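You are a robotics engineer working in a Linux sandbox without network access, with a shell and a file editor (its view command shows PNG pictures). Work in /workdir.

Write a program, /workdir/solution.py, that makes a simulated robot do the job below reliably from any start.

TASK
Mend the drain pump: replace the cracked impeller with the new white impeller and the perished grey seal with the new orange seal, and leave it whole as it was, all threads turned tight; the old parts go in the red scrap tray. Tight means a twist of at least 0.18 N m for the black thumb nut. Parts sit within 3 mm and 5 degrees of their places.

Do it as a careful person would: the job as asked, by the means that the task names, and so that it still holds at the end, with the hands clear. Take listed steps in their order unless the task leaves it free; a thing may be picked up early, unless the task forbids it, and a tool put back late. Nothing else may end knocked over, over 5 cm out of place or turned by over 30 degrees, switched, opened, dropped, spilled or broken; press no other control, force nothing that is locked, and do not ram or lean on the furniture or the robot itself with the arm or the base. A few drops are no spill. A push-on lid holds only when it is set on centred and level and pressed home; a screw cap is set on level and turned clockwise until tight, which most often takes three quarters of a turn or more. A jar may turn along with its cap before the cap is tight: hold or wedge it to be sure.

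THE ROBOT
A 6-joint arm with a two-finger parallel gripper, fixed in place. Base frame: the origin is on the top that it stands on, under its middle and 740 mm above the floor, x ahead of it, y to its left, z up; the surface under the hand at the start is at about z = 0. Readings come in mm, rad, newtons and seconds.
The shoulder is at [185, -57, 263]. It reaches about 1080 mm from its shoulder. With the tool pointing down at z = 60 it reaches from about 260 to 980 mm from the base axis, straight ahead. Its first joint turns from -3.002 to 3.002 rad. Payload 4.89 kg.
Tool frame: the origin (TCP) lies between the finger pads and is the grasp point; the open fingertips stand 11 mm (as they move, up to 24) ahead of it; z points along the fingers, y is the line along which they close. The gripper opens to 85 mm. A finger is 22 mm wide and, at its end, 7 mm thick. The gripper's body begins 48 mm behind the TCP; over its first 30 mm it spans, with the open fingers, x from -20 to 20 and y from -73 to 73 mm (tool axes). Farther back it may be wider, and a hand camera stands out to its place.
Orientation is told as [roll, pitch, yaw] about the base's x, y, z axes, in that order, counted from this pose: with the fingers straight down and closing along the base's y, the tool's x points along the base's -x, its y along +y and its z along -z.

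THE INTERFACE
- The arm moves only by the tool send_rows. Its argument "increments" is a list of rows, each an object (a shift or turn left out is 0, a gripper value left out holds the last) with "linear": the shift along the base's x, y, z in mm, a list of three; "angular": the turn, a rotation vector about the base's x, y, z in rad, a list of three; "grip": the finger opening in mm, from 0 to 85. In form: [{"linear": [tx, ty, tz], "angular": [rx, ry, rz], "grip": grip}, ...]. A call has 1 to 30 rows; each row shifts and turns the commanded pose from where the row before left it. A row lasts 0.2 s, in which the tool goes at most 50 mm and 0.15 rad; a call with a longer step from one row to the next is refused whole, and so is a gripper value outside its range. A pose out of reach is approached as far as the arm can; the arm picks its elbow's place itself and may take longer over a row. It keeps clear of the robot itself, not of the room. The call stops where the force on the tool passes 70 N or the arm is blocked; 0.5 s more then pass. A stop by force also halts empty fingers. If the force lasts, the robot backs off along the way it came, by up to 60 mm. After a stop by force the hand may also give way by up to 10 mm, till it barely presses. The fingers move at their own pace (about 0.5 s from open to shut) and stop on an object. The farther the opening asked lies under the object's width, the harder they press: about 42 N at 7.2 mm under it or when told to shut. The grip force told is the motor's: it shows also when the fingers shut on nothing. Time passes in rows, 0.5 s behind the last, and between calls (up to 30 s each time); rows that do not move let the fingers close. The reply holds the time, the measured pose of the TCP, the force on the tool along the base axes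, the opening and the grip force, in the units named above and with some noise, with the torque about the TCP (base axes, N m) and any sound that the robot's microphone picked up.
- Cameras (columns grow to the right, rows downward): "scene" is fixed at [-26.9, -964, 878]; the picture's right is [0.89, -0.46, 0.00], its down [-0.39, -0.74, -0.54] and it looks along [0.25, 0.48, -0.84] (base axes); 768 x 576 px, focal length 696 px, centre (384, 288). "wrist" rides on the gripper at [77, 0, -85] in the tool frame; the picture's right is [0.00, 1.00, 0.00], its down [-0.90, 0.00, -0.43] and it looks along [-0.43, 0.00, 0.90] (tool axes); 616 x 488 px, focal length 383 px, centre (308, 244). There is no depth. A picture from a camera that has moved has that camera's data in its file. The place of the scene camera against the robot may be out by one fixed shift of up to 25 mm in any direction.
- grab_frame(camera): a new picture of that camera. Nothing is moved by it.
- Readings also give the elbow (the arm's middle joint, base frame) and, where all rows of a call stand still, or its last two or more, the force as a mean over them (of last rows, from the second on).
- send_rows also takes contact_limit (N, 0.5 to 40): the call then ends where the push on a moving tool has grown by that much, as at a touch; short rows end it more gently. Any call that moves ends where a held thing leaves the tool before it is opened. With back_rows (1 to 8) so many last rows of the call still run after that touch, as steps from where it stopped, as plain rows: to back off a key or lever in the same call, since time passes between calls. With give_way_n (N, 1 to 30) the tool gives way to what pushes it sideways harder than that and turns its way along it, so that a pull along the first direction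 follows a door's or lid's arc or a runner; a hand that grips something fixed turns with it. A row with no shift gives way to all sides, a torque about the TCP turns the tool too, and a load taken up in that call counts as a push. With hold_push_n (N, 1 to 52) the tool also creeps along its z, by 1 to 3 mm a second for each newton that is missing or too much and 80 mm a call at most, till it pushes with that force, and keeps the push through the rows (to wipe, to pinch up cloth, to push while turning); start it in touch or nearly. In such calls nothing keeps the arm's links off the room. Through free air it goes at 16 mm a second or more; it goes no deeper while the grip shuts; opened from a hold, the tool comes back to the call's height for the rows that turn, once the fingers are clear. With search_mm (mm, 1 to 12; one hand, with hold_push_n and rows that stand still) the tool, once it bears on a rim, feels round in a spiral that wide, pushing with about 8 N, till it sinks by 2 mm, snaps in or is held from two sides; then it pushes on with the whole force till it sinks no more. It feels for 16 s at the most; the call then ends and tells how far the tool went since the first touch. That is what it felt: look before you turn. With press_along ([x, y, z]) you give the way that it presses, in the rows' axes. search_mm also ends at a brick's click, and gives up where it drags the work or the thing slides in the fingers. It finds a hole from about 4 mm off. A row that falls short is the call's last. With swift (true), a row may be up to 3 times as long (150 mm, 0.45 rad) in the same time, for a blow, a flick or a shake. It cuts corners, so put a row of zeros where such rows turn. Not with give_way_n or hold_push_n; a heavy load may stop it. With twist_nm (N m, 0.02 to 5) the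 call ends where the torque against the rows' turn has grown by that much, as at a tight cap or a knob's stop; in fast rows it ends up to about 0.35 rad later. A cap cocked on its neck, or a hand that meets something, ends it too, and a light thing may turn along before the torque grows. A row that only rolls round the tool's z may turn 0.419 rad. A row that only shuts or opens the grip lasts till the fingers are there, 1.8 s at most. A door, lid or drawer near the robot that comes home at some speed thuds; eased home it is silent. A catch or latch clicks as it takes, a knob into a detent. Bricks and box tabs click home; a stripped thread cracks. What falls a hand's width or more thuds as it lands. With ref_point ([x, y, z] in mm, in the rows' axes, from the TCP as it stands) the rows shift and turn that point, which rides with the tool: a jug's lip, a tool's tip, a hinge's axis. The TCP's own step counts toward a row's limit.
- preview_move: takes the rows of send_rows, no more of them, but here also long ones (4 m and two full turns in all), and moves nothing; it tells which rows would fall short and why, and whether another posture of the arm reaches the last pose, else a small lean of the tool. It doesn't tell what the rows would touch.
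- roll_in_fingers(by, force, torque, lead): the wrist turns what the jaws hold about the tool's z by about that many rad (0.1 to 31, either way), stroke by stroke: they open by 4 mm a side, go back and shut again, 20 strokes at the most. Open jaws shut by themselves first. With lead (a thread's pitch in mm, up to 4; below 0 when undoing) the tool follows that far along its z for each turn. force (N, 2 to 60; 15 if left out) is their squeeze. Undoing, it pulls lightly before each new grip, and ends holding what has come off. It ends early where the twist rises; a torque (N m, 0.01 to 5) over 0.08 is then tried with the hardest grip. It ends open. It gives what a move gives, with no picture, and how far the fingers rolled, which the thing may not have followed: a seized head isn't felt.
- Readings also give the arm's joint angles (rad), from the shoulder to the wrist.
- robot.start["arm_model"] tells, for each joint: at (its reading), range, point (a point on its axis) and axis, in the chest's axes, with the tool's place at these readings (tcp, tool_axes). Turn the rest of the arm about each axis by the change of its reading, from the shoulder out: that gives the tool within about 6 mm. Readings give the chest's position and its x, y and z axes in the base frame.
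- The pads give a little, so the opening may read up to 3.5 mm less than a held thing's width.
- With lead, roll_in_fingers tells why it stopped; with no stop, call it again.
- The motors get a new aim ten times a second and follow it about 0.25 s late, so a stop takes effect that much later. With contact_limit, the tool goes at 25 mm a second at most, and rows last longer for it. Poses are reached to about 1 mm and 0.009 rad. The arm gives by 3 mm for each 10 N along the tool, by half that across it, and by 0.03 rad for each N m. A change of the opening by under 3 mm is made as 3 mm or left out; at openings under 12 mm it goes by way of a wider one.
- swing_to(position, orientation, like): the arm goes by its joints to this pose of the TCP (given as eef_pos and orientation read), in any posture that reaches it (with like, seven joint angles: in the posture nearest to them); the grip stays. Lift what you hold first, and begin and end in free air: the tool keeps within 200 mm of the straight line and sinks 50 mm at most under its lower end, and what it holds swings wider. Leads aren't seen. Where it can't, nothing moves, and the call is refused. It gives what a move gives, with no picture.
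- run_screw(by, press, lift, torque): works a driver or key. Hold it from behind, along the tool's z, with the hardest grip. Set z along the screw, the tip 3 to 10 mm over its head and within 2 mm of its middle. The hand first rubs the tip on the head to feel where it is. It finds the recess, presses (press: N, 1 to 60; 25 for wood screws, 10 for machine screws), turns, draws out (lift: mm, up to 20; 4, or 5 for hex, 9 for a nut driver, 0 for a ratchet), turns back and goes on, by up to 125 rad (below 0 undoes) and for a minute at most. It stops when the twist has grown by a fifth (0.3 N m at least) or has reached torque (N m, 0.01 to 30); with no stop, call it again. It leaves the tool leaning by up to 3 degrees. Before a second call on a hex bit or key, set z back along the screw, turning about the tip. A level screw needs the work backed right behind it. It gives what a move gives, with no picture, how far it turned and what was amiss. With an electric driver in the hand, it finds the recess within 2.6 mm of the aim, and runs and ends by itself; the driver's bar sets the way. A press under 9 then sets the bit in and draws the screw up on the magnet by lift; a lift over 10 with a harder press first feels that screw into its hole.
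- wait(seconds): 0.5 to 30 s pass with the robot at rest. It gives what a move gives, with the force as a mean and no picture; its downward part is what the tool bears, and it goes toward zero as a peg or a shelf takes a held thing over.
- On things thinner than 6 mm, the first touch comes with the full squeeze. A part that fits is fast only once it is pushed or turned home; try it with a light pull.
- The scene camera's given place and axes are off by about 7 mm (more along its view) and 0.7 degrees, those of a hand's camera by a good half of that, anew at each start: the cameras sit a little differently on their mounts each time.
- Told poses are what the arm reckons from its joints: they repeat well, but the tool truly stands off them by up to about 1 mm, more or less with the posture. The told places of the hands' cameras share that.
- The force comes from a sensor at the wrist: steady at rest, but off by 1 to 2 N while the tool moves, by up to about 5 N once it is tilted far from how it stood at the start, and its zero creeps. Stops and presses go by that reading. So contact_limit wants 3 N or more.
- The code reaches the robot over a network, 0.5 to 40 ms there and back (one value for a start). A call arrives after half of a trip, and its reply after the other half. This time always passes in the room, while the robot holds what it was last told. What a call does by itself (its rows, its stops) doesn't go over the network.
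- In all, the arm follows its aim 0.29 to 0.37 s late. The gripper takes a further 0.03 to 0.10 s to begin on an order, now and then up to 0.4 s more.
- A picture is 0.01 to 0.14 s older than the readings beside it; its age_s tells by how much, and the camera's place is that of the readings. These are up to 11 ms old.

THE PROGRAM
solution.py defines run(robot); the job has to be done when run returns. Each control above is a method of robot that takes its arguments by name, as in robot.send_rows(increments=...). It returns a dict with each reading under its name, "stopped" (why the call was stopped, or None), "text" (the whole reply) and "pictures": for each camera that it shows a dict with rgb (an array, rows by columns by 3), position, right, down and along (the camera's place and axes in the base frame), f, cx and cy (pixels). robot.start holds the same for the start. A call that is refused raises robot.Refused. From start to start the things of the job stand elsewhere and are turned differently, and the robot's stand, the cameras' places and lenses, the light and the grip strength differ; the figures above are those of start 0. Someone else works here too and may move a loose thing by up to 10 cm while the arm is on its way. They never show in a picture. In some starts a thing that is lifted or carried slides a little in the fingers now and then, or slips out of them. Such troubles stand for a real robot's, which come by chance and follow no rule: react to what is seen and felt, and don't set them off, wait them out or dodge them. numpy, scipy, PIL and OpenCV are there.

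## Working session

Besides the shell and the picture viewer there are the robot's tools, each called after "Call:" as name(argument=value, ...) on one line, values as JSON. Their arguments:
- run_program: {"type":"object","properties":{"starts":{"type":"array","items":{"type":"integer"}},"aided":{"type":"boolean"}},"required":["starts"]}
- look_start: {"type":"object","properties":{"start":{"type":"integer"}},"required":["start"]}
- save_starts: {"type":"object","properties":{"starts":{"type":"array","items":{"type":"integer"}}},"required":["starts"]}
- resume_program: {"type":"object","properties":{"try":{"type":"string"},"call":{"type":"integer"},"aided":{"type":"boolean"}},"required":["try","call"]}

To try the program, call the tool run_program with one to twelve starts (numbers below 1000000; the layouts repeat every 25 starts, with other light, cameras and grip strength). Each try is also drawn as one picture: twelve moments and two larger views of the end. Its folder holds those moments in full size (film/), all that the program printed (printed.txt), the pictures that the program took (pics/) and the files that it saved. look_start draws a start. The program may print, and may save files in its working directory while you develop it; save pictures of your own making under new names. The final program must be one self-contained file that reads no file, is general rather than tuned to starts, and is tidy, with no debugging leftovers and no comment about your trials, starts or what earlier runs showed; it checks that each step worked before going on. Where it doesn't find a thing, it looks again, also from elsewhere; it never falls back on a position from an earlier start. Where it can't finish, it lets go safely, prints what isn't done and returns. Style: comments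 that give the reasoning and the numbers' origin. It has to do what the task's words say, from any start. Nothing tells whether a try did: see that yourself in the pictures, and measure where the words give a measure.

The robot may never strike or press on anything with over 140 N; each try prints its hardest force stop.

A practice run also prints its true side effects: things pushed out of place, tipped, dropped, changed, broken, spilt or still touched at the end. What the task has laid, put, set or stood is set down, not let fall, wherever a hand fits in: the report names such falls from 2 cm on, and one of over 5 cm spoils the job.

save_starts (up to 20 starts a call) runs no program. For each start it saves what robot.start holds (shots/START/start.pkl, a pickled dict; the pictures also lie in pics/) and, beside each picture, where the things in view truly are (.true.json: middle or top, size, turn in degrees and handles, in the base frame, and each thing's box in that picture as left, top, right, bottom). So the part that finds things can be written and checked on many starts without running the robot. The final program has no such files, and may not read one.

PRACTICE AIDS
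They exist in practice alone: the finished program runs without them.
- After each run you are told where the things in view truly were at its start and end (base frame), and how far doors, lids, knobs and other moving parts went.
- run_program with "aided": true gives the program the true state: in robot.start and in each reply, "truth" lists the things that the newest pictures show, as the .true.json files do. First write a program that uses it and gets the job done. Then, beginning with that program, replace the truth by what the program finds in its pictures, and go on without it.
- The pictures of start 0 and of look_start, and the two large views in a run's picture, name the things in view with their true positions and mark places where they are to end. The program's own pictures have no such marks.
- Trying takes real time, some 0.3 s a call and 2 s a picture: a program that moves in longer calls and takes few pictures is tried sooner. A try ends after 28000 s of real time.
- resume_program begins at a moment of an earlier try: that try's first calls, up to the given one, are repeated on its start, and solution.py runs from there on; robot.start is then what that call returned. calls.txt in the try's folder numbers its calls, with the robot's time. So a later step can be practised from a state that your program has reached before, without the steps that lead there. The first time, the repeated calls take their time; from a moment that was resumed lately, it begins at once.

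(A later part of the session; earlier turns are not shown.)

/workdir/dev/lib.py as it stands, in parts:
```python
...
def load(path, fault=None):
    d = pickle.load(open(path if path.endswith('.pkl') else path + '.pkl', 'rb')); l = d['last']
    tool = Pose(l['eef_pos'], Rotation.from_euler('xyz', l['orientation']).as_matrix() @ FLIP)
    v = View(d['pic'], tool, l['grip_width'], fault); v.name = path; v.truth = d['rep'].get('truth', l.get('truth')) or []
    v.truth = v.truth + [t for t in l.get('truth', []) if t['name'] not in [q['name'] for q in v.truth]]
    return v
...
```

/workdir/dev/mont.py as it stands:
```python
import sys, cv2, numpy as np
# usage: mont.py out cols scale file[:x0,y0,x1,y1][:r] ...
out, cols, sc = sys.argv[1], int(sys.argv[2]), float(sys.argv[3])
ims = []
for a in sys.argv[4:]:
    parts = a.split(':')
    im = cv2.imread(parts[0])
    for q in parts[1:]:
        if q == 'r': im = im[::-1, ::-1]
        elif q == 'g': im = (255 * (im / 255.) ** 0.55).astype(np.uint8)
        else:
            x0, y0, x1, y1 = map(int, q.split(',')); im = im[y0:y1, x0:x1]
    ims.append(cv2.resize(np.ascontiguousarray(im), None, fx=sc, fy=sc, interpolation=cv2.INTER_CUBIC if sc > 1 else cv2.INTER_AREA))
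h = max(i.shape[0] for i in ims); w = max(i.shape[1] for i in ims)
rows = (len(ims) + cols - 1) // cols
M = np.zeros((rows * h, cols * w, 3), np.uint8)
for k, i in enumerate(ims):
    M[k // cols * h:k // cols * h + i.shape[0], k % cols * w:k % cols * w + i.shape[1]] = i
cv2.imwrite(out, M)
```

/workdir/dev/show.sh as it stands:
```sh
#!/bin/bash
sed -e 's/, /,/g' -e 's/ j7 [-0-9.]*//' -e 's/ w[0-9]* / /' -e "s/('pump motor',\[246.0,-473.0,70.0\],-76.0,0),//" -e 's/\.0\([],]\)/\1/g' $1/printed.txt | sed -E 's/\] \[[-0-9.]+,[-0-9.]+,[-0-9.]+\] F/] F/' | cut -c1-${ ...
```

```bash
cd /workdir; for d in runs/00[6-9]_start0 runs/01[0-5]_start0; do echo $d $(grep -c . $d/printed.txt) $(ls $d/*.pkl 2>/dev/null | xargs -n1 basename 2>/dev/null| tr '\n' ' '); done; sed -e 's/\[-\?0\.0[0-9]*, -\?0\.0[0-9]*, /[/' -e 's/stopped in row/ST/' runs/011_start0/printed.txt | cut -c1-150 | sed -n '8,130p'
```

```text
runs/006_start0 39 c0.pkl c1.pkl c2.pkl c3.pkl c4.pkl n3.pkl n4.pkl n5.pkl n6.pkl
runs/007_start0 136 ch0.pkl i0.pkl i1.pkl i2.pkl i3.pkl i4.pkl i5.pkl i6.pkl n0.pkl s0.pkl
runs/008_start0 103 j0.pkl j1.pkl j2.pkl j3.pkl j4.pkl k0.pkl k1.pkl k2.pkl k3.pkl k4.pkl k5.pkl l0.pkl l1.pkl l2.pkl l3.pkl l4.pkl l5.pkl l6.pkl l7.pkl l8.pkl l9.pkl t0.pkl t1.pkl
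runs/009_start0 146 j2.pkl j3.pkl j4.pkl j5.pkl j6.pkl k0.pkl k1.pkl k2.pkl l0.pkl l1.pkl l2.pkl l3.pkl l4.pkl l5.pkl l6.pkl l7.pkl m0.pkl m1.pkl m2.pkl m3.pkl m4.pkl t0.pkl t1.pkl
runs/010_start0 121 j2.pkl j3.pkl j4.pkl j5.pkl j6.pkl k0.pkl k1.pkl k2.pkl l0.pkl l3.pkl l4.pkl l5.pkl l6.pkl l7.pkl m0.pkl m1.pkl m2.pkl m3.pkl m4.pkl m5.pkl t1.pkl
runs/011_start0 164 c0.pkl c1.pkl c2.pkl c3.pkl c4.pkl n00.pkl n01.pkl n02.pkl n10.pkl n11.pkl n12.pkl
runs/012_start0 50 n1.pkl
runs/013_start0 14
runs/014_start0 140
runs/015_start0 33
move t=364.5 w399 [246.9, -472.7, 234.6] [0.26] F [-0.5, -0.3, -1.2] T [0.03, -0.08, -0.01] g 30.7 41.2 j7 -1.721  
   TRUTH [('pump chamber', [234.0, -477.0, 192.0], -76.0, 1)]
move t=365.4 w402 [246.9, -473.0, 200.3] [0.26] F [-0.1, -0.3, -0.9] T [0.04, -0.02, 0.03] g 30.7 41.3 j7 -1.721  
fine t=367.3 w407 [246.1, -472.4, 200.2] [0.26] F [0.4, -0.2, -0.9] T [0.04, 0.03, 0.03] g 30.7 41.4 j7 -1.723  
   TRUTH [('pump chamber', [233.0, -476.0, 158.0], -76.0, 1)]
move t=368.2 w411 [245.9, -472.0, 177.9] [0.26] F [0.3, -0.1, -0.9] T [0.0, 0.03, 0.01] g 30.7 41.7 j7 -1.723  
fine t=369.1 w412 [246.1, -472.4, 178.0] [0.26] F [0.2, 0.1, -0.6] T [-0.03, 0.03, 0.03] g 30.7 42.0 j7 -1.723  
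   TRUTH [('pump chamber', [233.0, -476.0, 135.0], -76.0, 1)]
move t=373.7 w424 [246.2, -473.0, 152.9] [0.26] F [-0.2, -0.3, 0.4] T [0.02, -0.06, 0.0] g 30.7 41.8 j7 -1.723 ST 20: the force on the tool changed by
   TRUTH [(' orange seal', [246.0, -474.0, 81.0], -45.0, 0), ('pump chamber', [233.0, -476.0, 110.0], -76.0, 1)]
move t=375.0 w433 [246.2, -473.3, 152.8] [0.26] F [-0.66, -0.02, 4.8] T [0.19, -0.08, 0.02] g 30.7 41.3 j7 -1.723  
   TRUTH [(' orange seal', [246.0, -474.0, 81.0], -45.0, 0), ('pump chamber', [233.0, -477.0, 110.0], -76.0, 0)]
move t=376.3 w438 [245.9, -473.3, 152.5] [0.26] F [-1.04, 0.97, 9.56] T [0.32, -0.03, 0.03] g 30.7 41.7 j7 -1.724  
   TRUTH [(' orange seal', [246.0, -474.0, 81.0], -45.0, 0), ('pump chamber', [233.0, -477.0, 110.0], -76.0, 0)]
move t=377.6 w444 [245.9, -473.2, 152.5] [0.26] F [-2.26, 0.52, 12.79] T [0.28, -0.06, 0.03] g 30.7 41.8 j7 -1.723  
   TRUTH [(' orange seal', [246.0, -474.0, 81.0], -45.0, 0), ('pump chamber', [233.0, -477.0, 110.0], -76.0, 0)]
grip t=379.1 w449 [245.9, -473.2, 152.4] [0.26] F [-0.48, -0.06, 0.42] T [-0.02, -0.06, 0.01] g 44.8 0.1 j7 -1.723  
move t=380.2 w450 [245.9, -472.2, 200.1] [0.26] F [-0.2, 0.2, -0.7] T [-0.03, -0.06, 0.0] g 44.8 0.1 j7 -1.723  
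   TRUTH [(' orange seal', [246.0, -474.0, 81.0], -45.0, 0), ('pump chamber', [233.0, -477.0, 110.0], -76.0, 0)]
move t=381.7 w453 [249.9, -299.9, 199.6] [0.251] F [-0.2, -0.4, -0.2] T [0.07, -0.04, 0.02] g 40.0 0.0 j7 -1.646  
move t=383.2 w454 [249.8, -299.5, 80.0] [0.251] F [-0.2, -0.2, 0.4] T [0.02, -0.03, 0.02] g 40.0 0.1 j7 -1.644  
move t=384.1 w456 [250.0, -300.0, 38.4] [0.251] F [-0.3, 0.1, 0.2] T [-0.01, -0.05, 0.01] g 40.0 0.0 j7 -1.644  
fine t=385.0 w457 [250.0, -299.9, 38.4] [0.251] F [-0.3, 0.0, 0.1] T [0.01, -0.06, 0.02] g 40.0 0.0 j7 -1.644  
fine t=385.9 w458 [251.0, -300.3, 38.4] [0.251] F [-0.4, 0.4, -0.1] T [-0.06, -0.08, 0.02] g 40.0 0.1 j7 -1.642  
grip t=387.4 w462 [251.0, -300.2, 38.4] [0.251] F [-0.28, 0.26, 0.25] T [-0.02, -0.05, 0.02] g 26.6 20.1 j7 -1.642  
move t=388.9 w465 [250.6, -300.4, 184.9] [0.251] F [-0.2, -0.1, -1.0] T [0.02, -0.04, 0.0] g 26.6 20.2 j7 -1.644  
move t=390.1 w469 [232.5, -420.6, 184.7] [0.251] F [-0.4, 0.0, -0.8] T [-0.03, -0.05, 0.0] g 26.6 20.0 j7 -1.733  
spin t=391.4 w472 [232.7, -420.6, 184.6] [1.367] F [-0.2, 0.5, -0.9] T [-0.07, -0.02, 0.02] g 26.6 20.8 j7 -2.848  
   TRUTH [('ck thumb nut', [233.0, -421.0, 164.0], 45.0, 0), ('ck thumb nut', [250.0, -241.0, 18.0], -17.0, 0)]
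move t=392.4 w474 [233.0, -419.9, 166.2] [1.367] F [-0.1, 0.2, 0.1] T [-0.05, -0.04, 0.04] g 26.6 20.2 j7 -2.848  
fine t=393.2 w476 [232.6, -420.8, 166.2] [1.367] F [-0.2, 0.4, 0.1] T [-0.07, -0.04, 0.03] g 26.6 20.5 j7 -2.848  
fine t=394.1 w477 [233.1, -420.0, 166.0] [1.367] F [0.0, 0.4, -0.2] T [-0.08, -0.01, 0.03] g 26.6 20.2 j7 -2.848  
   TRUTH [('ck thumb nut', [233.0, -420.0, 146.0], 45.0, 0), ('ck thumb nut', [250.0, -241.0, 18.0], -17.0, 0)]
move t=397.7 w493 [233.1, -420.1, 152.5] [1.367] F [-0.3, 0.5, 0.4] T [-0.01, -0.05, 0.02] g 26.6 20.2 j7 -2.848 ST 15: the force on the tool changed 
   TRUTH [('ck thumb nut', [233.0, -420.0, 132.0], 44.0, 0), ('ck thumb nut', [250.0, -241.0, 18.0], -17.0, 0)]
rows t=399.0 w501 [233.1, -420.1, 152.5] [1.367] F [-0.19, 0.38, 0.31] T [0.0, -0.04, 0.02] g 26.6 19.7 j7 -2.848  
   TRUTH [('ck thumb nut', [233.0, -420.0, 132.0], 44.0, 0), ('ck thumb nut', [250.0, -241.0, 18.0], -17.0, 0)]
turn t=403.7 w528 [232.9, -420.1, 151.4] [1.948] F [-0.5, 0.71, 3.32] T [0.02, -0.06, 0.04] g 26.6 20.3 j7 2.854  
   TRUTH [('pump motor', [246.0, -473.0, 70.0], -76.0, 0), ('ck thumb nut', [233.0, -420.0, 131.0], 78.0, 0), ('ck thumb nut', [250.0, -241.0, 18.0], 
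pull t=405.0 w536 [232.9, -420.1, 151.5] [1.95] F [-0.43, -0.47, -2.27] T [0.03, -0.1, -0.01] g 26.6 20.8 j7 2.852  
   TRUTH [('ck thumb nut', [233.0, -420.0, 131.0], 78.0, 0), ('ck thumb nut', [250.0, -241.0, 18.0], -17.0, 0)]
unpull t=405.9 w540 [232.9, -420.1, 151.4] [1.95] F [-0.6, 1.2, 3.0] T [0.01, -0.1, -0.01] g 26.6 20.1 j7 2.852  
back t=409.7 w549 [233.3, -420.0, 149.9] [1.365] F [-0.5, -0.2, 0.0] T [-0.01, -0.08, 0.02] g 34.0 0.2 j7 -2.845  
move t=410.6 w551 [233.2, -420.1, 151.1] [1.365] F [-0.3, -0.2, -0.3] T [0.0, -0.05, 0.0] g 34.0 0.1 j7 -2.845  
grip t=412.1 w559 [233.0, -420.1, 151.2] [1.365] F [-0.42, 0.16, 0.06] T [-0.02, -0.05, 0.0] g 26.6 19.9 j7 -2.845  
turn t=419.2 w595 [233.1, -420.2, 150.4] [1.943] F [-0.16, 1.17, 2.63] T [-0.01, 0.03, 0.06] g 26.6 19.6 j7 2.861  
   TRUTH [('pump motor', [246.0, -473.0, 70.0], -76.0, 0), ('ck thumb nut', [233.0, -420.0, 130.0], 111.0, 0), ('ck thumb nut', [250.0, -241.0, 18.0],
back t=423.0 w601 [233.3, -420.3, 150.0] [1.369] F [0.0, -0.2, -0.4] T [0.01, -0.01, 0.02] g 34.0 0.2 j7 -2.85  
grip t=424.5 w610 [233.0, -420.3, 150.1] [1.37] F [-0.53, -0.14, -0.02] T [0.04, -0.05, 0.01] g 26.6 20.5 j7 -2.85  
turn t=429.6 w641 [233.1, -420.3, 149.0] [1.946] F [-0.58, 0.77, 2.3] T [0.04, 0.0, 0.03] g 26.6 20.8 j7 2.855  
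   TRUTH [('pump motor', [246.0, -473.0, 70.0], -76.0, 0), ('ck thumb nut', [233.0, -420.0, 129.0], 145.0, 0), ('ck thumb nut', [250.0, -241.0, 18.0],
back t=433.4 w650 [232.7, -420.7, 148.3] [1.365] F [-0.4, -0.6, 0.1] T [0.08, -0.09, 0.0] g 34.0 0.1 j7 -2.848  
grip t=434.9 w658 [232.7, -420.7, 148.3] [1.365] F [-0.22, -0.47, 0.05] T [0.05, -0.06, 0.0] g 26.6 20.4 j7 -2.848  
turn t=440.8 w693 [233.3, -420.7, 147.3] [1.946] F [1.41, -0.22, 2.15] T [0.02, -0.11, 0.02] g 26.6 20.3 j7 2.855  
   TRUTH [('pump motor', [246.0, -473.0, 70.0], -76.0, 0), ('ck thumb nut', [233.0, -420.0, 128.0], 178.0, 0), ('ck thumb nut', [250.0, -241.0, 18.0],
back t=444.7 w698 [232.6, -420.3, 146.9] [1.365] F [0.0, 0.3, -0.5] T [-0.03, -0.03, 0.0] g 34.0 0.0 j7 -2.848  
move t=445.6 w699 [232.5, -420.3, 146.9] [1.363] F [0.1, 0.1, -0.4] T [0.0, -0.01, 0.0] g 34.0 0.0 j7 -2.847  
grip t=447.1 w706 [233.1, -420.4, 147.1] [1.363] F [0.8, 0.15, -0.04] T [-0.02, 0.08, -0.02] g 26.3 20.2 j7 -2.845  
turn t=452.2 w744 [233.0, -420.2, 145.9] [1.948] F [-0.42, 0.56, 3.13] T [0.0, -0.07, 0.05] g 26.3 19.3 j7 2.852  
   TRUTH [('pump motor', [246.0, -473.0, 70.0], -76.0, 0), ('ck thumb nut', [233.0, -420.0, 127.0], -147.0, 0), ('ck thumb nut', [250.0, -241.0, 18.0]
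back t=456.0 w750 [232.7, -420.2, 145.1] [1.365] F [-0.2, 0.1, -0.6] T [-0.02, -0.05, 0.01] g 33.7 0.0 j7 -2.847  
move t=456.9 w751 [232.7, -420.2, 145.1] [1.363] F [-0.2, 0.0, -0.5] T [-0.02, -0.05, 0.01] g 33.7 0.0 j7 -2.847  
grip t=458.4 w760 [232.7, -420.2, 145.1] [1.363] F [-0.3, 0.08, -0.35] T [-0.1, -0.05, 0.03] g 25.9 20.6 j7 -2.847  
turn t=463.5 w798 [233.0, -420.2, 144.2] [1.943] F [-0.57, 1.24, 2.93] T [0.02, -0.1, 0.04] g 25.9 19.7 j7 2.859  
   TRUTH [('pump motor', [246.0, -473.0, 70.0], -76.0, 0), ('ck thumb nut', [233.0, -420.0, 127.0], -113.0, 0), ('ck thumb nut', [250.0, -241.0, 18.0]
back t=467.4 w804 [233.2, -420.3, 143.5] [1.368] F [-0.2, 0.1, -0.1] T [-0.01, -0.03, 0.0] g 34.4 0.1 j7 -2.85  
move t=468.3 w805 [233.3, -420.3, 144.3] [1.368] F [-0.4, -0.2, -0.3] T [0.02, -0.05, 0.02] g 34.4 0.0 j7 -2.85  
grip t=469.8 w817 [233.0, -420.3, 144.4] [1.368] F [-0.84, 0.09, 0.02] T [0.0, -0.05, 0.0] g 26.3 19.9 j7 -2.85  
turn t=475.2 w870 [233.2, -420.4, 143.5] [1.95] F [-0.22, 0.23, -0.04] T [-0.03, 0.02, 0.03] g 26.3 20.2 j7 2.85  
   TRUTH [('pump motor', [246.0, -473.0, 70.0], -76.0, 0), ('ck thumb nut', [233.0, -420.0, 126.0], -80.0, 0), ('ck thumb nut', [250.0, -241.0, 18.0],
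back t=479.1 w881 [233.2, -420.3, 142.8] [1.367] F [0.2, -0.2, 0.0] T [0.02, 0.01, 0.02] g 34.4 0.1 j7 -2.847  
move t=480.0 w883 [233.2, -420.3, 142.8] [1.367] F [0.3, 0.2, -0.1] T [-0.03, 0.02, 0.03] g 34.4 0.0 j7 -2.847  
grip t=481.5 w895 [233.0, -420.3, 142.9] [1.367] F [0.01, 0.02, 0.21] T [-0.01, -0.02, 0.0] g 26.3 20.1 j7 -2.847  
turn t=482.9 w907 [232.9, -420.1, 142.3] [0.152] F [1.4, -0.6, 0.4] T [0.11, 0.13, -0.05] g 25.9 20.2 j7 -1.63 ST 5: the torque grew by the amount ask
   TRUTH [('pump motor', [246.0, -473.0, 70.0], -76.0, 0), ('ck thumb nut', [233.0, -420.0, 125.0], -155.0, 0), ('ck thumb nut', [250.0, -241.0, 18.0]
   twist [-0.01]
rows t=487.0 w935 [232.9, -420.1, 142.3] [0.228] F [0.05, -0.15, -0.36] T [-0.02, -0.03, -0.01] g 34.4 0.0 j7 -1.707  
spin t=488.7 w939 [232.9, -420.1, 142.8] [-1.473] F [0.0, 0.1, 0.1] T [-0.02, -0.02, 0.03] g 34.4 0.0 j7 -0.005  
   twist [0.02]
grip t=493.0 w949 [233.0, -420.1, 142.9] [-1.474] F [0.15, -0.16, 0.28] T [-0.02, -0.06, 0.0] g 26.6 41.9 j7 -0.005  
   twist [0.03]
tight t=497.3 w972 [233.0, -420.1, 142.9] [-1.522] F [-0.4, 0.3, 0.0] T [-0.07, -0.06, 0.08] g 26.6 41.8 j7 0.04  
   TRUTH [('pump motor', [246.0, -473.0, 70.0], -76.0, 0), ('ck thumb nut', [233.0, -420.0, 125.0], -154.0, 0), ('ck thumb nut', [250.0, -241.0, 18.0]
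tight t=498.6 w978 [233.0, -420.1, 142.9] [-1.569] F [-0.3, 0.0, -0.2] T [-0.01, -0.04, 0.08] g 26.6 41.9 j7 0.089  
   TRUTH [('pump motor', [246.0, -473.0, 70.0], -76.0, 0), ('ck thumb nut', [233.0, -420.0, 125.0], -157.0, 0), ('ck thumb nut', [250.0, -241.0, 18.0]
tight t=499.9 w985 [233.0, -420.1, 142.9] [-1.621] F [-0.2, -0.2, -0.3] T [0.07, -0.04, 0.11] g 26.6 41.8 j7 0.141  
   TRUTH [('pump motor', [246.0, -473.0, 70.0], -76.0, 0), ('ck thumb nut', [233.0, -420.0, 125.0], -160.0, 0), ('ck thumb nut', [250.0, -241.0, 18.0]
tight t=501.1 w992 [233.0, -420.1, 142.9] [-1.674] F [-0.4, -0.4, 0.0] T [0.06, -0.07, 0.1] g 26.6 41.2 j7 0.194  
   TRUTH [('pump motor', [246.0, -473.0, 70.0], -76.0, 0), ('ck thumb nut', [233.0, -420.0, 125.0], -163.0, 0), ('ck thumb nut', [250.0, -241.0, 18.0]
tight t=502.4 w998 [233.0, -420.1, 142.8] [-1.719] F [-0.2, -0.2, 0.1] T [0.02, -0.04, 0.12] g 26.6 41.8 j7 0.239  
   TRUTH [('pump motor', [246.0, -473.0, 70.0], -76.0, 0), ('ck thumb nut', [233.0, -420.0, 125.0], -165.0, 0), ('ck thumb nut', [250.0, -241.0, 18.0]
tight t=503.7 w1007 [233.0, -420.1, 142.8] [-1.773] F [0.2, -0.2, 0.1] T [0.02, 0.0, 0.09] g 26.6 41.9 j7 0.293  
   TRUTH [('pump motor', [246.0, -473.0, 70.0], -76.0, 0), ('ck thumb nut', [233.0, -420.0, 125.0], -168.0, 0), ('ck thumb nut', [250.0, -241.0, 18.0]
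tight t=505.0 w1016 [233.0, -420.1, 142.8] [-1.819] F [-0.2, -0.1, -0.2] T [0.02, -0.04, 0.09] g 26.6 41.3 j7 0.337  
   TRUTH [('pump motor', [246.0, -473.0, 70.0], -76.0, 0), ('ck thumb nut', [233.0, -420.0, 125.0], -171.0, 0), ('ck thumb nut', [250.0, -241.0, 18.0]
tight t=506.3 w1025 [233.0, -420.1, 142.8] [-1.869] F [-0.1, -0.3, -0.3] T [0.04, -0.02, 0.1] g 26.6 42.0 j7 0.387  
   TRUTH [('pump motor', [246.0, -473.0, 70.0], -76.0, 0), ('ck thumb nut', [233.0, -420.0, 125.0], -174.0, 0), ('ck thumb nut', [250.0, -241.0, 18.0]
tight t=507.6 w1034 [233.0, -420.1, 142.8] [-1.92] F [-0.3, 0.3, 0.1] T [-0.05, -0.06, 0.11] g 26.6 41.2 j7 0.438  
   TRUTH [('pump motor', [246.0, -473.0, 70.0], -76.0, 0), ('ck thumb nut', [233.0, -420.0, 125.0], -177.0, 0), ('ck thumb nut', [250.0, -241.0, 18.0]
tight t=508.8 w1042 [233.0, -420.0, 142.8] [-1.969] F [-0.1, 0.1, 0.2] T [-0.04, -0.01, 0.12] g 26.6 41.4 j7 0.487  
   TRUTH [('pump motor', [246.0, -473.0, 70.0], -76.0, 0), ('ck thumb nut', [233.0, -420.0, 125.0], -180.0, 0), ('ck thumb nut', [250.0, -241.0, 18.0]
tight t=510.1 w1051 [233.0, -420.0, 142.8] [-2.017] F [-0.3, 0.3, 0.4] T [-0.05, -0.05, 0.13] g 26.6 42.0 j7 0.536  
   TRUTH [('pump motor', [246.0, -473.0, 70.0], -76.0, 0), ('ck thumb nut', [233.0, -420.0, 125.0], 178.0, 0), ('ck thumb nut', [250.0, -241.0, 18.0],
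tight t=511.4 w1059 [233.0, -420.0, 142.8] [-2.07] F [-0.3, -0.2, 0.2] T [0.01, -0.06, 0.12] g 26.6 41.6 j7 0.588  
   TRUTH [('pump motor', [246.0, -473.0, 70.0], -76.0, 0), ('ck thumb nut', [233.0, -420.0, 125.0], 175.0, 0), ('ck thumb nut', [250.0, -241.0, 18.0],
tight t=512.7 w1067 [233.0, -420.0, 142.8] [-2.117] F [-0.1, 0.0, 0.3] T [-0.03, -0.01, 0.14] g 26.6 42.0 j7 0.635  
   TRUTH [('pump motor', [246.0, -473.0, 70.0], -76.0, 0), ('ck thumb nut', [233.0, -420.0, 125.0], 172.0, 0), ('ck thumb nut', [250.0, -241.0, 18.0],
tight t=514.0 w1074 [233.0, -420.0, 142.8] [-2.166] F [-0.3, 0.5, -0.3] T [-0.08, -0.04, 0.15] g 26.6 41.5 j7 0.684  
   TRUTH [('pump motor', [246.0, -473.0, 70.0], -76.0, 0), ('ck thumb nut', [233.0, -420.0, 125.0], 169.0, 0), ('ck thumb nut', [250.0, -241.0, 18.0],
tight t=515.3 w1082 [233.0, -420.0, 142.8] [-2.217] F [0.1, 0.7, 0.2] T [-0.1, 0.02, 0.13] g 26.6 42.0 j7 0.733  
   TRUTH [('pump motor', [246.0, -473.0, 70.0], -76.0, 0), ('ck thumb nut', [233.0, -420.0, 125.0], 166.0, 0), ('ck thumb nut', [250.0, -241.0, 18.0],
tight t=516.5 w1090 [233.0, -420.0, 142.8] [-2.267] F [0.5, 0.0, -0.3] T [0.0, 0.06, 0.15] g 26.6 41.8 j7 0.784  
   TRUTH [('pump motor', [246.0, -473.0, 70.0], -76.0, 0), ('ck thumb nut', [233.0, -420.0, 125.0], 163.0, 0), ('ck thumb nut', [250.0, -241.0, 18.0],
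grip t=517.6 w1094 [233.0, -420.0, 142.8] [-2.276] F [0.42, -0.24, -0.45] T [0.03, 0.0, 0.04] g 40.3 0.1 j7 0.792  
move t=518.7 w1095 [233.1, -419.7, 200.3] [-2.276] F [-0.1, 0.2, -0.7] T [-0.03, -0.03, 0.0] g 40.3 0.0 j7 0.792  
spin t=520.8 w1098 [232.6, -420.7, 200.3] [0.253] F [-0.3, 0.2, -0.9] T [-0.03, -0.05, 0.02] g 40.3 0.2 j7 -1.731  
move t=521.7 w1099 [232.6, -420.7, 200.2] [0.332] F [0.2, -0.1, -0.1] T [0.01, 0.02, -0.01] g 40.3 0.1 j7 -1.812  
move t=523.4 w1101 [250.0, -240.0, 200.3] [0.333] F [-0.1, 0.0, -0.5] T [0.0, -0.03, -0.01] g 40.3 0.1 j7 -1.684  
move t=524.9 w1103 [249.7, -239.9, 80.6] [0.332] F [-0.3, -0.2, 0.1] T [0.04, -0.08, 0.02] g 40.3 0.2 j7 -1.684  
move t=525.8 w1106 [249.7, -239.5, 39.2] [0.333] F [0.2, 0.3, 0.3] T [-0.07, 0.02, 0.02] g 40.3 0.2 j7 -1.684  
fine t=526.7 w1107 [250.0, -240.9, 38.1] [0.333] F [0.0, 0.3, 0.1] T [-0.04, -0.02, 0.04] g 40.3 0.0 j7 -1.684  
fine t=527.5 w1108 [250.0, -240.9, 38.1] [0.332] F [0.0, 0.2, 0.0] T [-0.03, -0.01, 0.02] g 40.3 0.0 j7 -1.684  
grip t=529.0 w1111 [250.0, -240.6, 38.8] [0.332] F [0.03, 0.2, 0.05] T [-0.03, -0.02, 0.03] g 26.6 20.4 j7 -1.684  
```

```bash
cd /workdir; sed -e 's/\[-\?0\.0[0-9]*, -\?0\.0[0-9]*, /[/' -e 's/stopped in row/ST/' -e 's/ T \[[^]]*\]//' -e 's/ j7 [-0-9.]*//' -e 's/ t=[0-9.]* w[0-9]*//' runs/010_start0/printed.txt | cut -c1-125 | sed -n '6,121p'
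```

```text
move [246.3, -471.6, 200.2] [-1.32] F [0.2, -0.3, -0.2] g 68.5 0.1  
move [246.4, -472.6, 129.5] [-1.32] F [0.3, 0.1, 0.1] g 68.5 0.1  
move [246.5, -472.3, 95.8] [-1.32] F [0.0, -0.1, 0.0] g 68.5 0.1  
grip [246.3, -472.4, 96.5] [-1.32] F [-0.47, 0.51, 2.36] g 55.9 25.0  
move [246.0, -472.1, 97.7] [-1.32] F [-0.13, -0.2, -3.18] g 55.9 24.7  
   TRUTH [('ed grey seal', [246.0, -472.0, 83.0], -76.0, 0)]
move [246.2, -472.0, 101.2] [-1.32] F [-0.23, -0.09, -3.34] g 55.9 24.6  
   TRUTH [('ed grey seal', [246.0, -472.0, 86.0], -76.0, 0)]
move [246.2, -472.1, 104.2] [-1.32] F [0.0, 0.0, -1.65] g 55.9 24.8  
   TRUTH [('ed grey seal', [246.0, -472.0, 89.0], -76.0, 0)]
grip [246.2, -472.1, 104.2] [-1.32] F [-0.07, -0.08, -0.69] g 68.1 0.0  
   TRUTH [('ed grey seal', [246.0, -472.0, 89.0], -76.0, 0)]
move [246.1, -471.7, 134.8] [-1.32] F [-0.2, 0.0, -0.7] g 68.1 0.0  
move [269.3, -466.1, 134.6] [-1.32] F [-0.2, -0.2, -0.6] g 14.4 0.1  
   TRUTH [('ed grey seal', [246.0, -472.0, 89.0], -76.0, 0)]
move [269.6, -466.4, 124.1] [-1.32] F [0.2, -0.2, 0.0] g 14.4 0.0  
fine [269.6, -466.3, 124.0] [-1.32] F [0.2, -0.4, 0.0] g 14.4 0.0  
fine [268.9, -467.1, 124.0] [-1.32] F [0.1, -0.2, -0.1] g 14.4 0.0  
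move [269.0, -466.3, 112.8] [-1.32] F [-0.3, -0.5, -0.3] g 14.4 0.0  
grip [269.0, -466.3, 112.7] [-1.32] F [-0.16, -0.37, -0.22] g 6.7 41.8  
move [268.7, -466.3, 114.8] [-1.32] F [-0.01, -0.2, -0.49] g 6.7 41.8  
   TRUTH [('ed grey seal', [245.0, -473.0, 91.0], -76.0, 0)]
move [268.9, -466.4, 116.7] [-1.32] F [-0.22, -0.27, -0.63] g 6.7 41.1  
   TRUTH [('ed grey seal', [245.0, -473.0, 93.0], -76.0, 0)]
move [268.8, -466.2, 118.5] [-1.32] F [0.12, -0.04, -0.69] g 6.7 41.3  
   TRUTH [('ed grey seal', [245.0, -473.0, 95.0], -76.0, 0)]
move [268.9, -465.7, 185.6] [-1.32] F [-0.1, -0.1, -0.8] g 6.7 41.4  
   TRUTH [('ed grey seal', [245.0, -472.0, 162.0], -76.0, 0)]
move [212.7, -754.8, 186.1] [-1.32] F [0.1, 0.3, -0.5] g 6.7 41.9  
   TRUTH [('ed grey seal', [189.0, -761.0, 163.0], -76.0, 0)]
move [212.9, -755.3, 51.7] [-1.32] F [0.2, 0.0, -0.1] g 6.7 41.8  
move [212.8, -755.2, 42.7] [-1.32] F [0.2, 0.1, 0.8] g 6.7 41.2 ST 10: the force on the tool changed by as much as was asked;
grip [212.8, -755.2, 42.7] [-1.32] F [0.13, 0.18, 0.21] g 14.1 0.1  
move [213.4, -755.5, 199.3] [-1.32] F [-0.1, -0.3, -0.7] g 14.1 0.0  
   TRUTH [('ed grey seal', [189.0, -762.0, 19.0], -76.0, 0)]
move [184.3, -703.6, 153.1] [-1.32] F [0.1, -0.4, 0.1] g 14.1 0.1  
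move [245.8, -472.1, 219.7] [-1.319] F [0.3, -0.4, -0.1] g 85.1 0.1  
move [254.0, -503.5, 151.5] [0.0, 0.447, -1.319] F [0.2, 0.7, -0.6] g 85.1 0.2  
move [246.3, -472.1, 170.5] [-1.318] F [-0.3, -0.3, -0.6] g 85.1 0.0  
move [246.2, -472.1, 139.9] [-1.318] F [0.4, 0.1, -0.2] g 85.1 0.0  
move [246.0, -471.9, 169.7] [-1.318] F [0.0, 0.1, -0.6] g 85.1 0.0  
move [389.4, -286.5, 170.0] [-1.318] F [-0.5, -0.8, -0.1] g 16.3 0.1  
move [389.5, -286.9, 69.9] [-1.318] F [0.1, 0.1, -0.2] g 16.3 0.0  
move [389.2, -287.0, 40.5] [-1.318] F [0.1, -0.2, -0.3] g 16.3 0.1  
fine [389.4, -287.0, 40.4] [-1.318] F [0.0, -0.4, -0.2] g 16.3 0.1  
grip [389.4, -286.9, 40.4] [-1.318] F [-0.06, -0.23, -0.02] g 6.7 41.6  
move [389.0, -286.7, 174.6] [-1.318] F [0.0, 0.2, -0.7] g 6.7 41.5  
off [-23.   -6.3 -24.6]
move [269.0, -466.5, 174.7] [-1.318] F [0.0, 0.4, -0.5] g 6.7 41.2  
move [269.0, -466.2, 139.8] [-1.318] F [-0.2, 0.1, 0.3] g 6.7 41.2  
   TRUTH [(' orange seal', [246.0, -473.0, 115.0], -45.0, 0)]
move [269.1, -466.6, 123.5] [-1.318] F [-0.1, -0.2, -0.4] g 6.7 40.8  
fine [269.3, -466.5, 122.0] [-1.318] F [0.4, -0.3, -0.7] g 6.7 41.5  
fine [268.4, -466.0, 123.2] [-1.318] F [0.4, -0.4, -0.5] g 6.7 41.3  
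   TRUTH [(' orange seal', [245.0, -473.0, 98.0], -45.0, 0)]
move [268.7, -466.0, 115.3] [-1.318] F [0.2, -0.6, 0.4] g 6.7 41.0 ST 11: the force on the tool changed by as much as was ask
   TRUTH [('pump motor', [246.0, -473.0, 70.0], -76.0, 0), (' orange seal', [245.0, -473.0, 90.0], -45.0, 0)]
move [268.8, -466.0, 115.3] [-1.318] F [0.03, 0.36, 2.54] g 6.7 41.5  
   TRUTH [('pump motor', [246.0, -473.0, 70.0], -76.0, 0), (' orange seal', [245.0, -473.0, 90.0], -45.0, 0)]
move [268.6, -466.4, 114.2] [-1.318] F [0.08, 0.37, 2.85] g 6.7 40.9  
   TRUTH [('pump motor', [246.0, -473.0, 70.0], -76.0, 0), (' orange seal', [245.0, -473.0, 89.0], -45.0, 1)]
grip [268.7, -466.3, 113.1] [-1.318] F [-0.27, -0.31, 0.27] g 12.9 0.1  
   TRUTH [('pump motor', [246.0, -473.0, 70.0], -76.0, 0), (' orange seal', [245.0, -473.0, 89.0], -45.0, 1)]
move [268.8, -466.1, 135.0] [-1.318] F [0.0, -0.2, -0.9] g 12.9 0.0  
   TRUTH [('pump motor', [246.0, -473.0, 70.0], -76.0, 0), (' orange seal', [245.0, -473.0, 89.0], -45.0, 1)]
move [245.7, -472.7, 135.1] [-1.318] F [0.4, 0.0, -0.4] g 44.8 0.0  
move [245.7, -472.5, 121.4] [-1.318] F [-0.2, -0.3, 0.3] g 44.8 0.0  
move [246.0, -472.8, 111.1] [-1.318] F [-0.1, -0.4, 0.1] g 44.8 0.1 ST 12: the force on the tool changed by as much as was as
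   TRUTH [('pump motor', [246.0, -473.0, 70.0], -76.0, 0), (' orange seal', [246.0, -473.0, 83.0], -45.0, 1)]
move [245.9, -472.9, 110.9] [-1.318] F [-0.35, 1.31, 7.11] g 45.1 0.9  
   TRUTH [('pump motor', [246.0, -473.0, 70.0], -76.0, 0), (' orange seal', [246.0, -473.0, 83.0], -45.0, 1)]
move [245.9, -472.8, 109.3] [-1.318] F [-0.53, 2.51, 10.65] g 45.1 1.8  
   TRUTH [('pump motor', [246.0, -473.0, 70.0], -76.0, 0), (' orange seal', [246.0, -473.0, 82.0], -45.0, 1)]
move [245.9, -472.8, 108.2] [-1.318] F [-0.76, 4.36, 15.83] g 45.5 3.4  
   TRUTH [('pump motor', [246.0, -473.0, 70.0], -76.0, 0), (' orange seal', [246.0, -473.0, 81.0], -45.0, 0)]
move [245.9, -472.8, 108.0] [-1.318] F [-1.12, 6.24, 23.22] g 46.2 5.6  
   TRUTH [('pump motor', [246.0, -473.0, 70.0], -76.0, 0), (' orange seal', [246.0, -473.0, 81.0], -45.0, 0)]
move [245.8, -472.9, 107.8] [-1.318] F [-1.53, 8.43, 30.89] g 47.4 7.7  
   TRUTH [('pump motor', [246.0, -473.0, 70.0], -76.0, 0), (' orange seal', [246.0, -474.0, 81.0], -45.0, 0)]
move [245.8, -472.3, 140.1] [-1.318] F [-0.1, -0.8, -0.2] g 44.8 0.1 ST 2: the held thing left the tool; the commanded pose i
   TRUTH [('pump motor', [246.0, -473.0, 70.0], -76.0, 0), (' orange seal', [246.0, -474.0, 81.0], -45.0, 0)]
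move [245.6, -472.1, 190.2] [-1.318] F [0.3, -0.4, -0.9] g 28.1 0.1  
move [128.4, -356.9, 190.1] [-1.377] F [0.1, -0.2, -0.2] g 28.1 0.0  
move [127.5, -356.8, 89.8] [-1.377] F [0.3, -0.6, -0.2] g 28.1 0.1  
move [128.3, -356.6, 47.1] [-1.377] F [0.1, -0.8, -0.3] g 28.1 0.1  
fine [127.6, -357.4, 47.0] [-1.377] F [-0.1, -0.5, -0.5] g 28.1 0.0  
fine [127.6, -357.4, 47.0] [-1.377] F [0.0, -0.6, -0.5] g 28.1 0.1  
grip [127.6, -357.4, 47.1] [-1.377] F [0.02, -0.24, 0.22] g 14.8 42.5  
move [127.7, -357.5, 180.2] [-1.377] F [-0.2, -0.4, -0.7] g 14.8 41.7  
move [245.7, -472.6, 179.7] [-1.325] F [-0.3, 0.4, -0.7] g 14.8 41.8  
   TRUTH [('ite impeller', [246.0, -472.0, 154.0], -76.0, 0)]
move [246.2, -472.1, 146.3] [-1.323] F [0.1, 0.1, 0.3] g 14.8 41.9  
fine [245.6, -473.0, 146.4] [-1.325] F [-0.2, -0.2, 0.3] g 14.8 41.2  
fine [245.9, -472.1, 146.0] [-1.323] F [0.3, -0.1, -0.4] g 14.8 41.9  
move [245.8, -472.9, 127.3] [-1.325] F [0.4, -0.3, 0.6] g 14.8 41.8 ST 22: the force on the tool changed by as much as was as
   TRUTH [('pump motor', [246.0, -473.0, 70.0], -76.0, 0), ('ite impeller', [246.0, -472.0, 102.0], -76.0, 0)]
move [246.1, -472.7, 127.2] [-1.325] F [-0.4, -0.7, 4.51] g 14.8 42.0  
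   TRUTH [('pump motor', [246.0, -473.0, 70.0], -76.0, 0), ('ite impeller', [246.0, -472.0, 102.0], -76.0, 0)]
move [245.7, -473.0, 127.1] [-1.323] F [1.31, 0.85, 9.66] g 14.8 42.0  
   TRUTH [('pump motor', [246.0, -473.0, 70.0], -76.0, 0), ('ite impeller', [246.0, -473.0, 101.0], -76.0, 0)]
move [246.0, -473.3, 127.1] [-1.325] F [-0.87, 1.14, 14.5] g 14.8 41.8  
   TRUTH [('pump motor', [246.0, -473.0, 70.0], -76.0, 0), ('ite impeller', [246.0, -473.0, 101.0], -76.0, 0)]
move [246.2, -473.6, 127.2] [-1.323] F [0.47, 1.36, 19.3] g 14.8 41.6  
   TRUTH [('pump motor', [246.0, -473.0, 70.0], -76.0, 0), ('ite impeller', [246.0, -473.0, 101.0], -76.0, 0)]
move [246.2, -473.7, 127.1] [-1.323] F [0.42, 3.09, 24.48] g 14.8 41.5  
   TRUTH [('pump motor', [246.0, -473.0, 70.0], -76.0, 0), ('ite impeller', [246.0, -473.0, 101.0], -76.0, 0)]
move [246.0, -473.3, 125.9] [-1.323] F [0.28, 5.12, 27.68] g 14.8 41.5  {'heard': 'snap'}
   TRUTH [('pump motor', [246.0, -473.0, 70.0], -76.0, 0), ('ite impeller', [246.0, -473.0, 100.0], -76.0, 0)]
move [246.0, -473.3, 125.8] [-1.323] F [0.21, 5.63, 32.01] g 14.8 42.1  
   TRUTH [('pump motor', [246.0, -473.0, 70.0], -76.0, 0), ('ite impeller', [246.0, -473.0, 100.0], -76.0, 0)]
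move [246.1, -473.3, 125.8] [-1.323] F [-0.02, 7.05, 37.11] g 14.8 41.8  
   TRUTH [('pump motor', [246.0, -473.0, 70.0], -76.0, 0), ('ite impeller', [246.0, -473.0, 100.0], -76.0, 0)]
rows [246.0, -473.3, 125.8] [-1.325] F [1.3, 0.0, 11.9] g 14.8 41.9  
grip [246.0, -473.2, 125.7] [-1.325] F [0.07, 0.1, 0.31] g 26.3 0.0  
move [245.8, -471.8, 195.4] [-1.325] F [-0.5, 0.1, -0.5] g 26.3 0.1  
   TRUTH [(' orange seal', [246.0, -474.0, 81.0], -45.0, 0), ('ite impeller', [246.0, -473.0, 100.0], -76.0, 0)]
```

```bash
cd /workdir; python3 dev/mont.py /tmp/m.png 4 0.65 runs/010_start0/{j2,j3,j5,j6,k2,l0,l4,l6,l7,m1,m3,m5}.png
```

```text
(no output)
```

View /tmp/m.png

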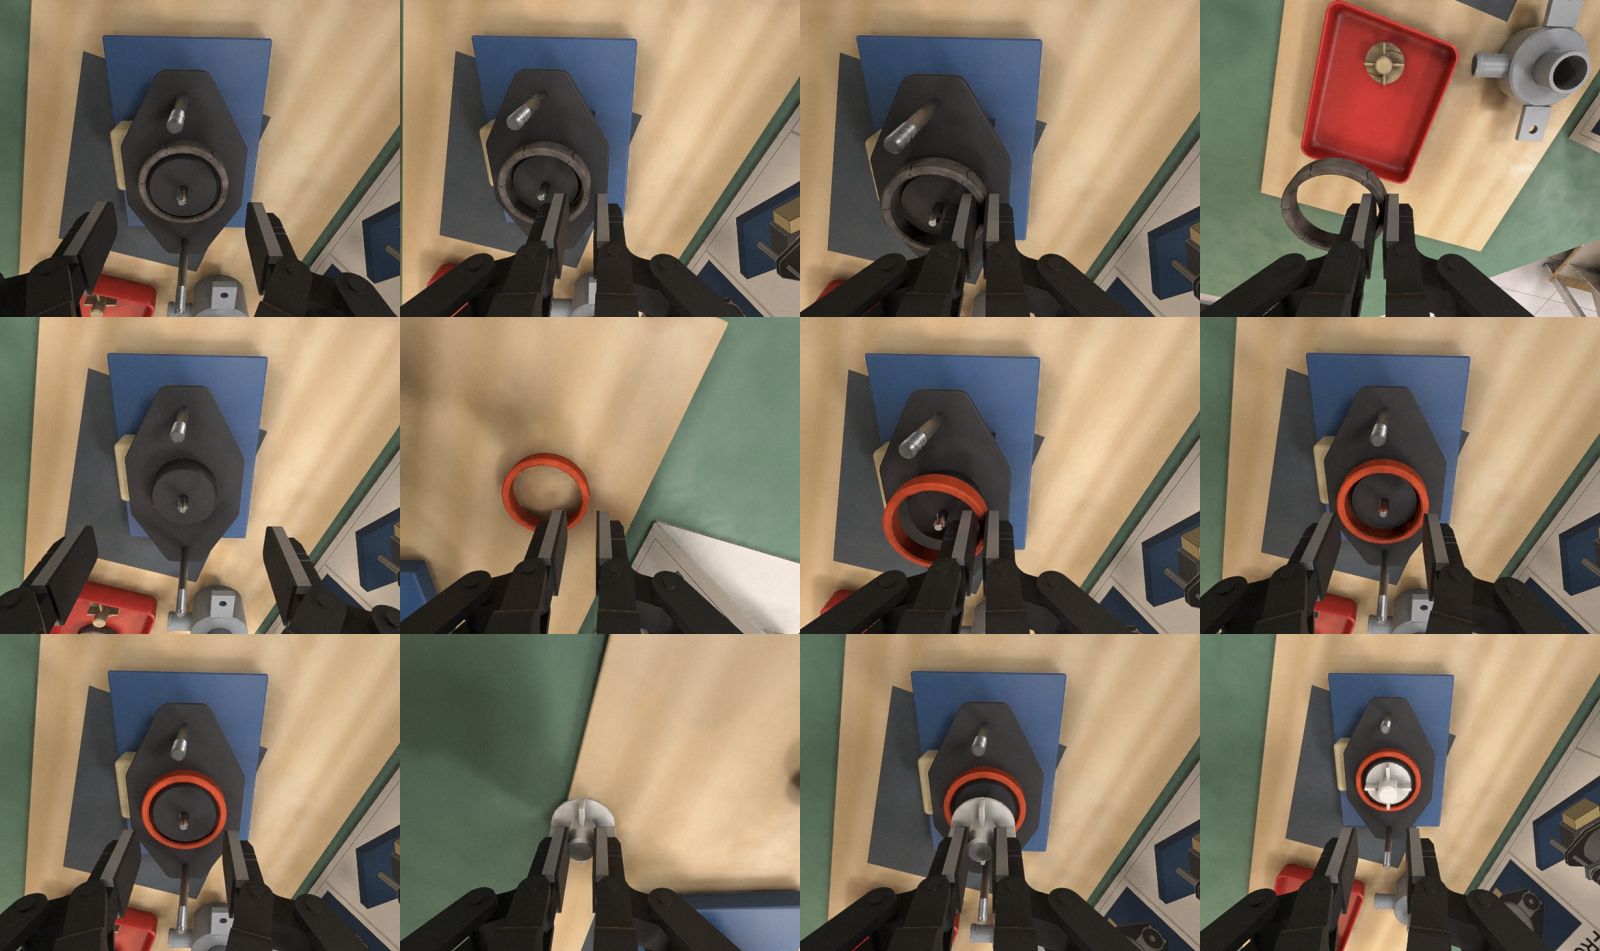

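```bash
cd /workdir; python3 - <<'E'
import pickle,json,numpy as np,glob
out=[]
for i in range(25):
    t=json.load(open(f'/workdir/shots/{i}/pics/000_scene.true.json'))['things']
    d={q['name']:q for q in t}
    out.append(int((d['new white impeller']['yaw']-d['pump motor']['yaw']+180)%360-180))
print(out)
E
python3 dev/mont.py /tmp/m.png 4 4 runs/008_start0/k{2,3,4,5}.png:260,230,360,330:g runs/010_start0/k2.png:235,235,335,335:g runs/008_start0/k0.png:258,194,358,294:g runs/008_start0/k1.png:258,180,358,280:g runs/010_start0/m5.png:240,180,340,280; python3 dev/mont.py /tmp/m2.png 1 3 runs/017_start4/over.png:170,0,616,180
```

```text
[-3, 142, 4, -8, 93, 67, -117, 47, -113, -48, 150, 22, -34, 96, -55, -178, 75, -72, -144, -148, 89, 110, -111, 76, -158]
```

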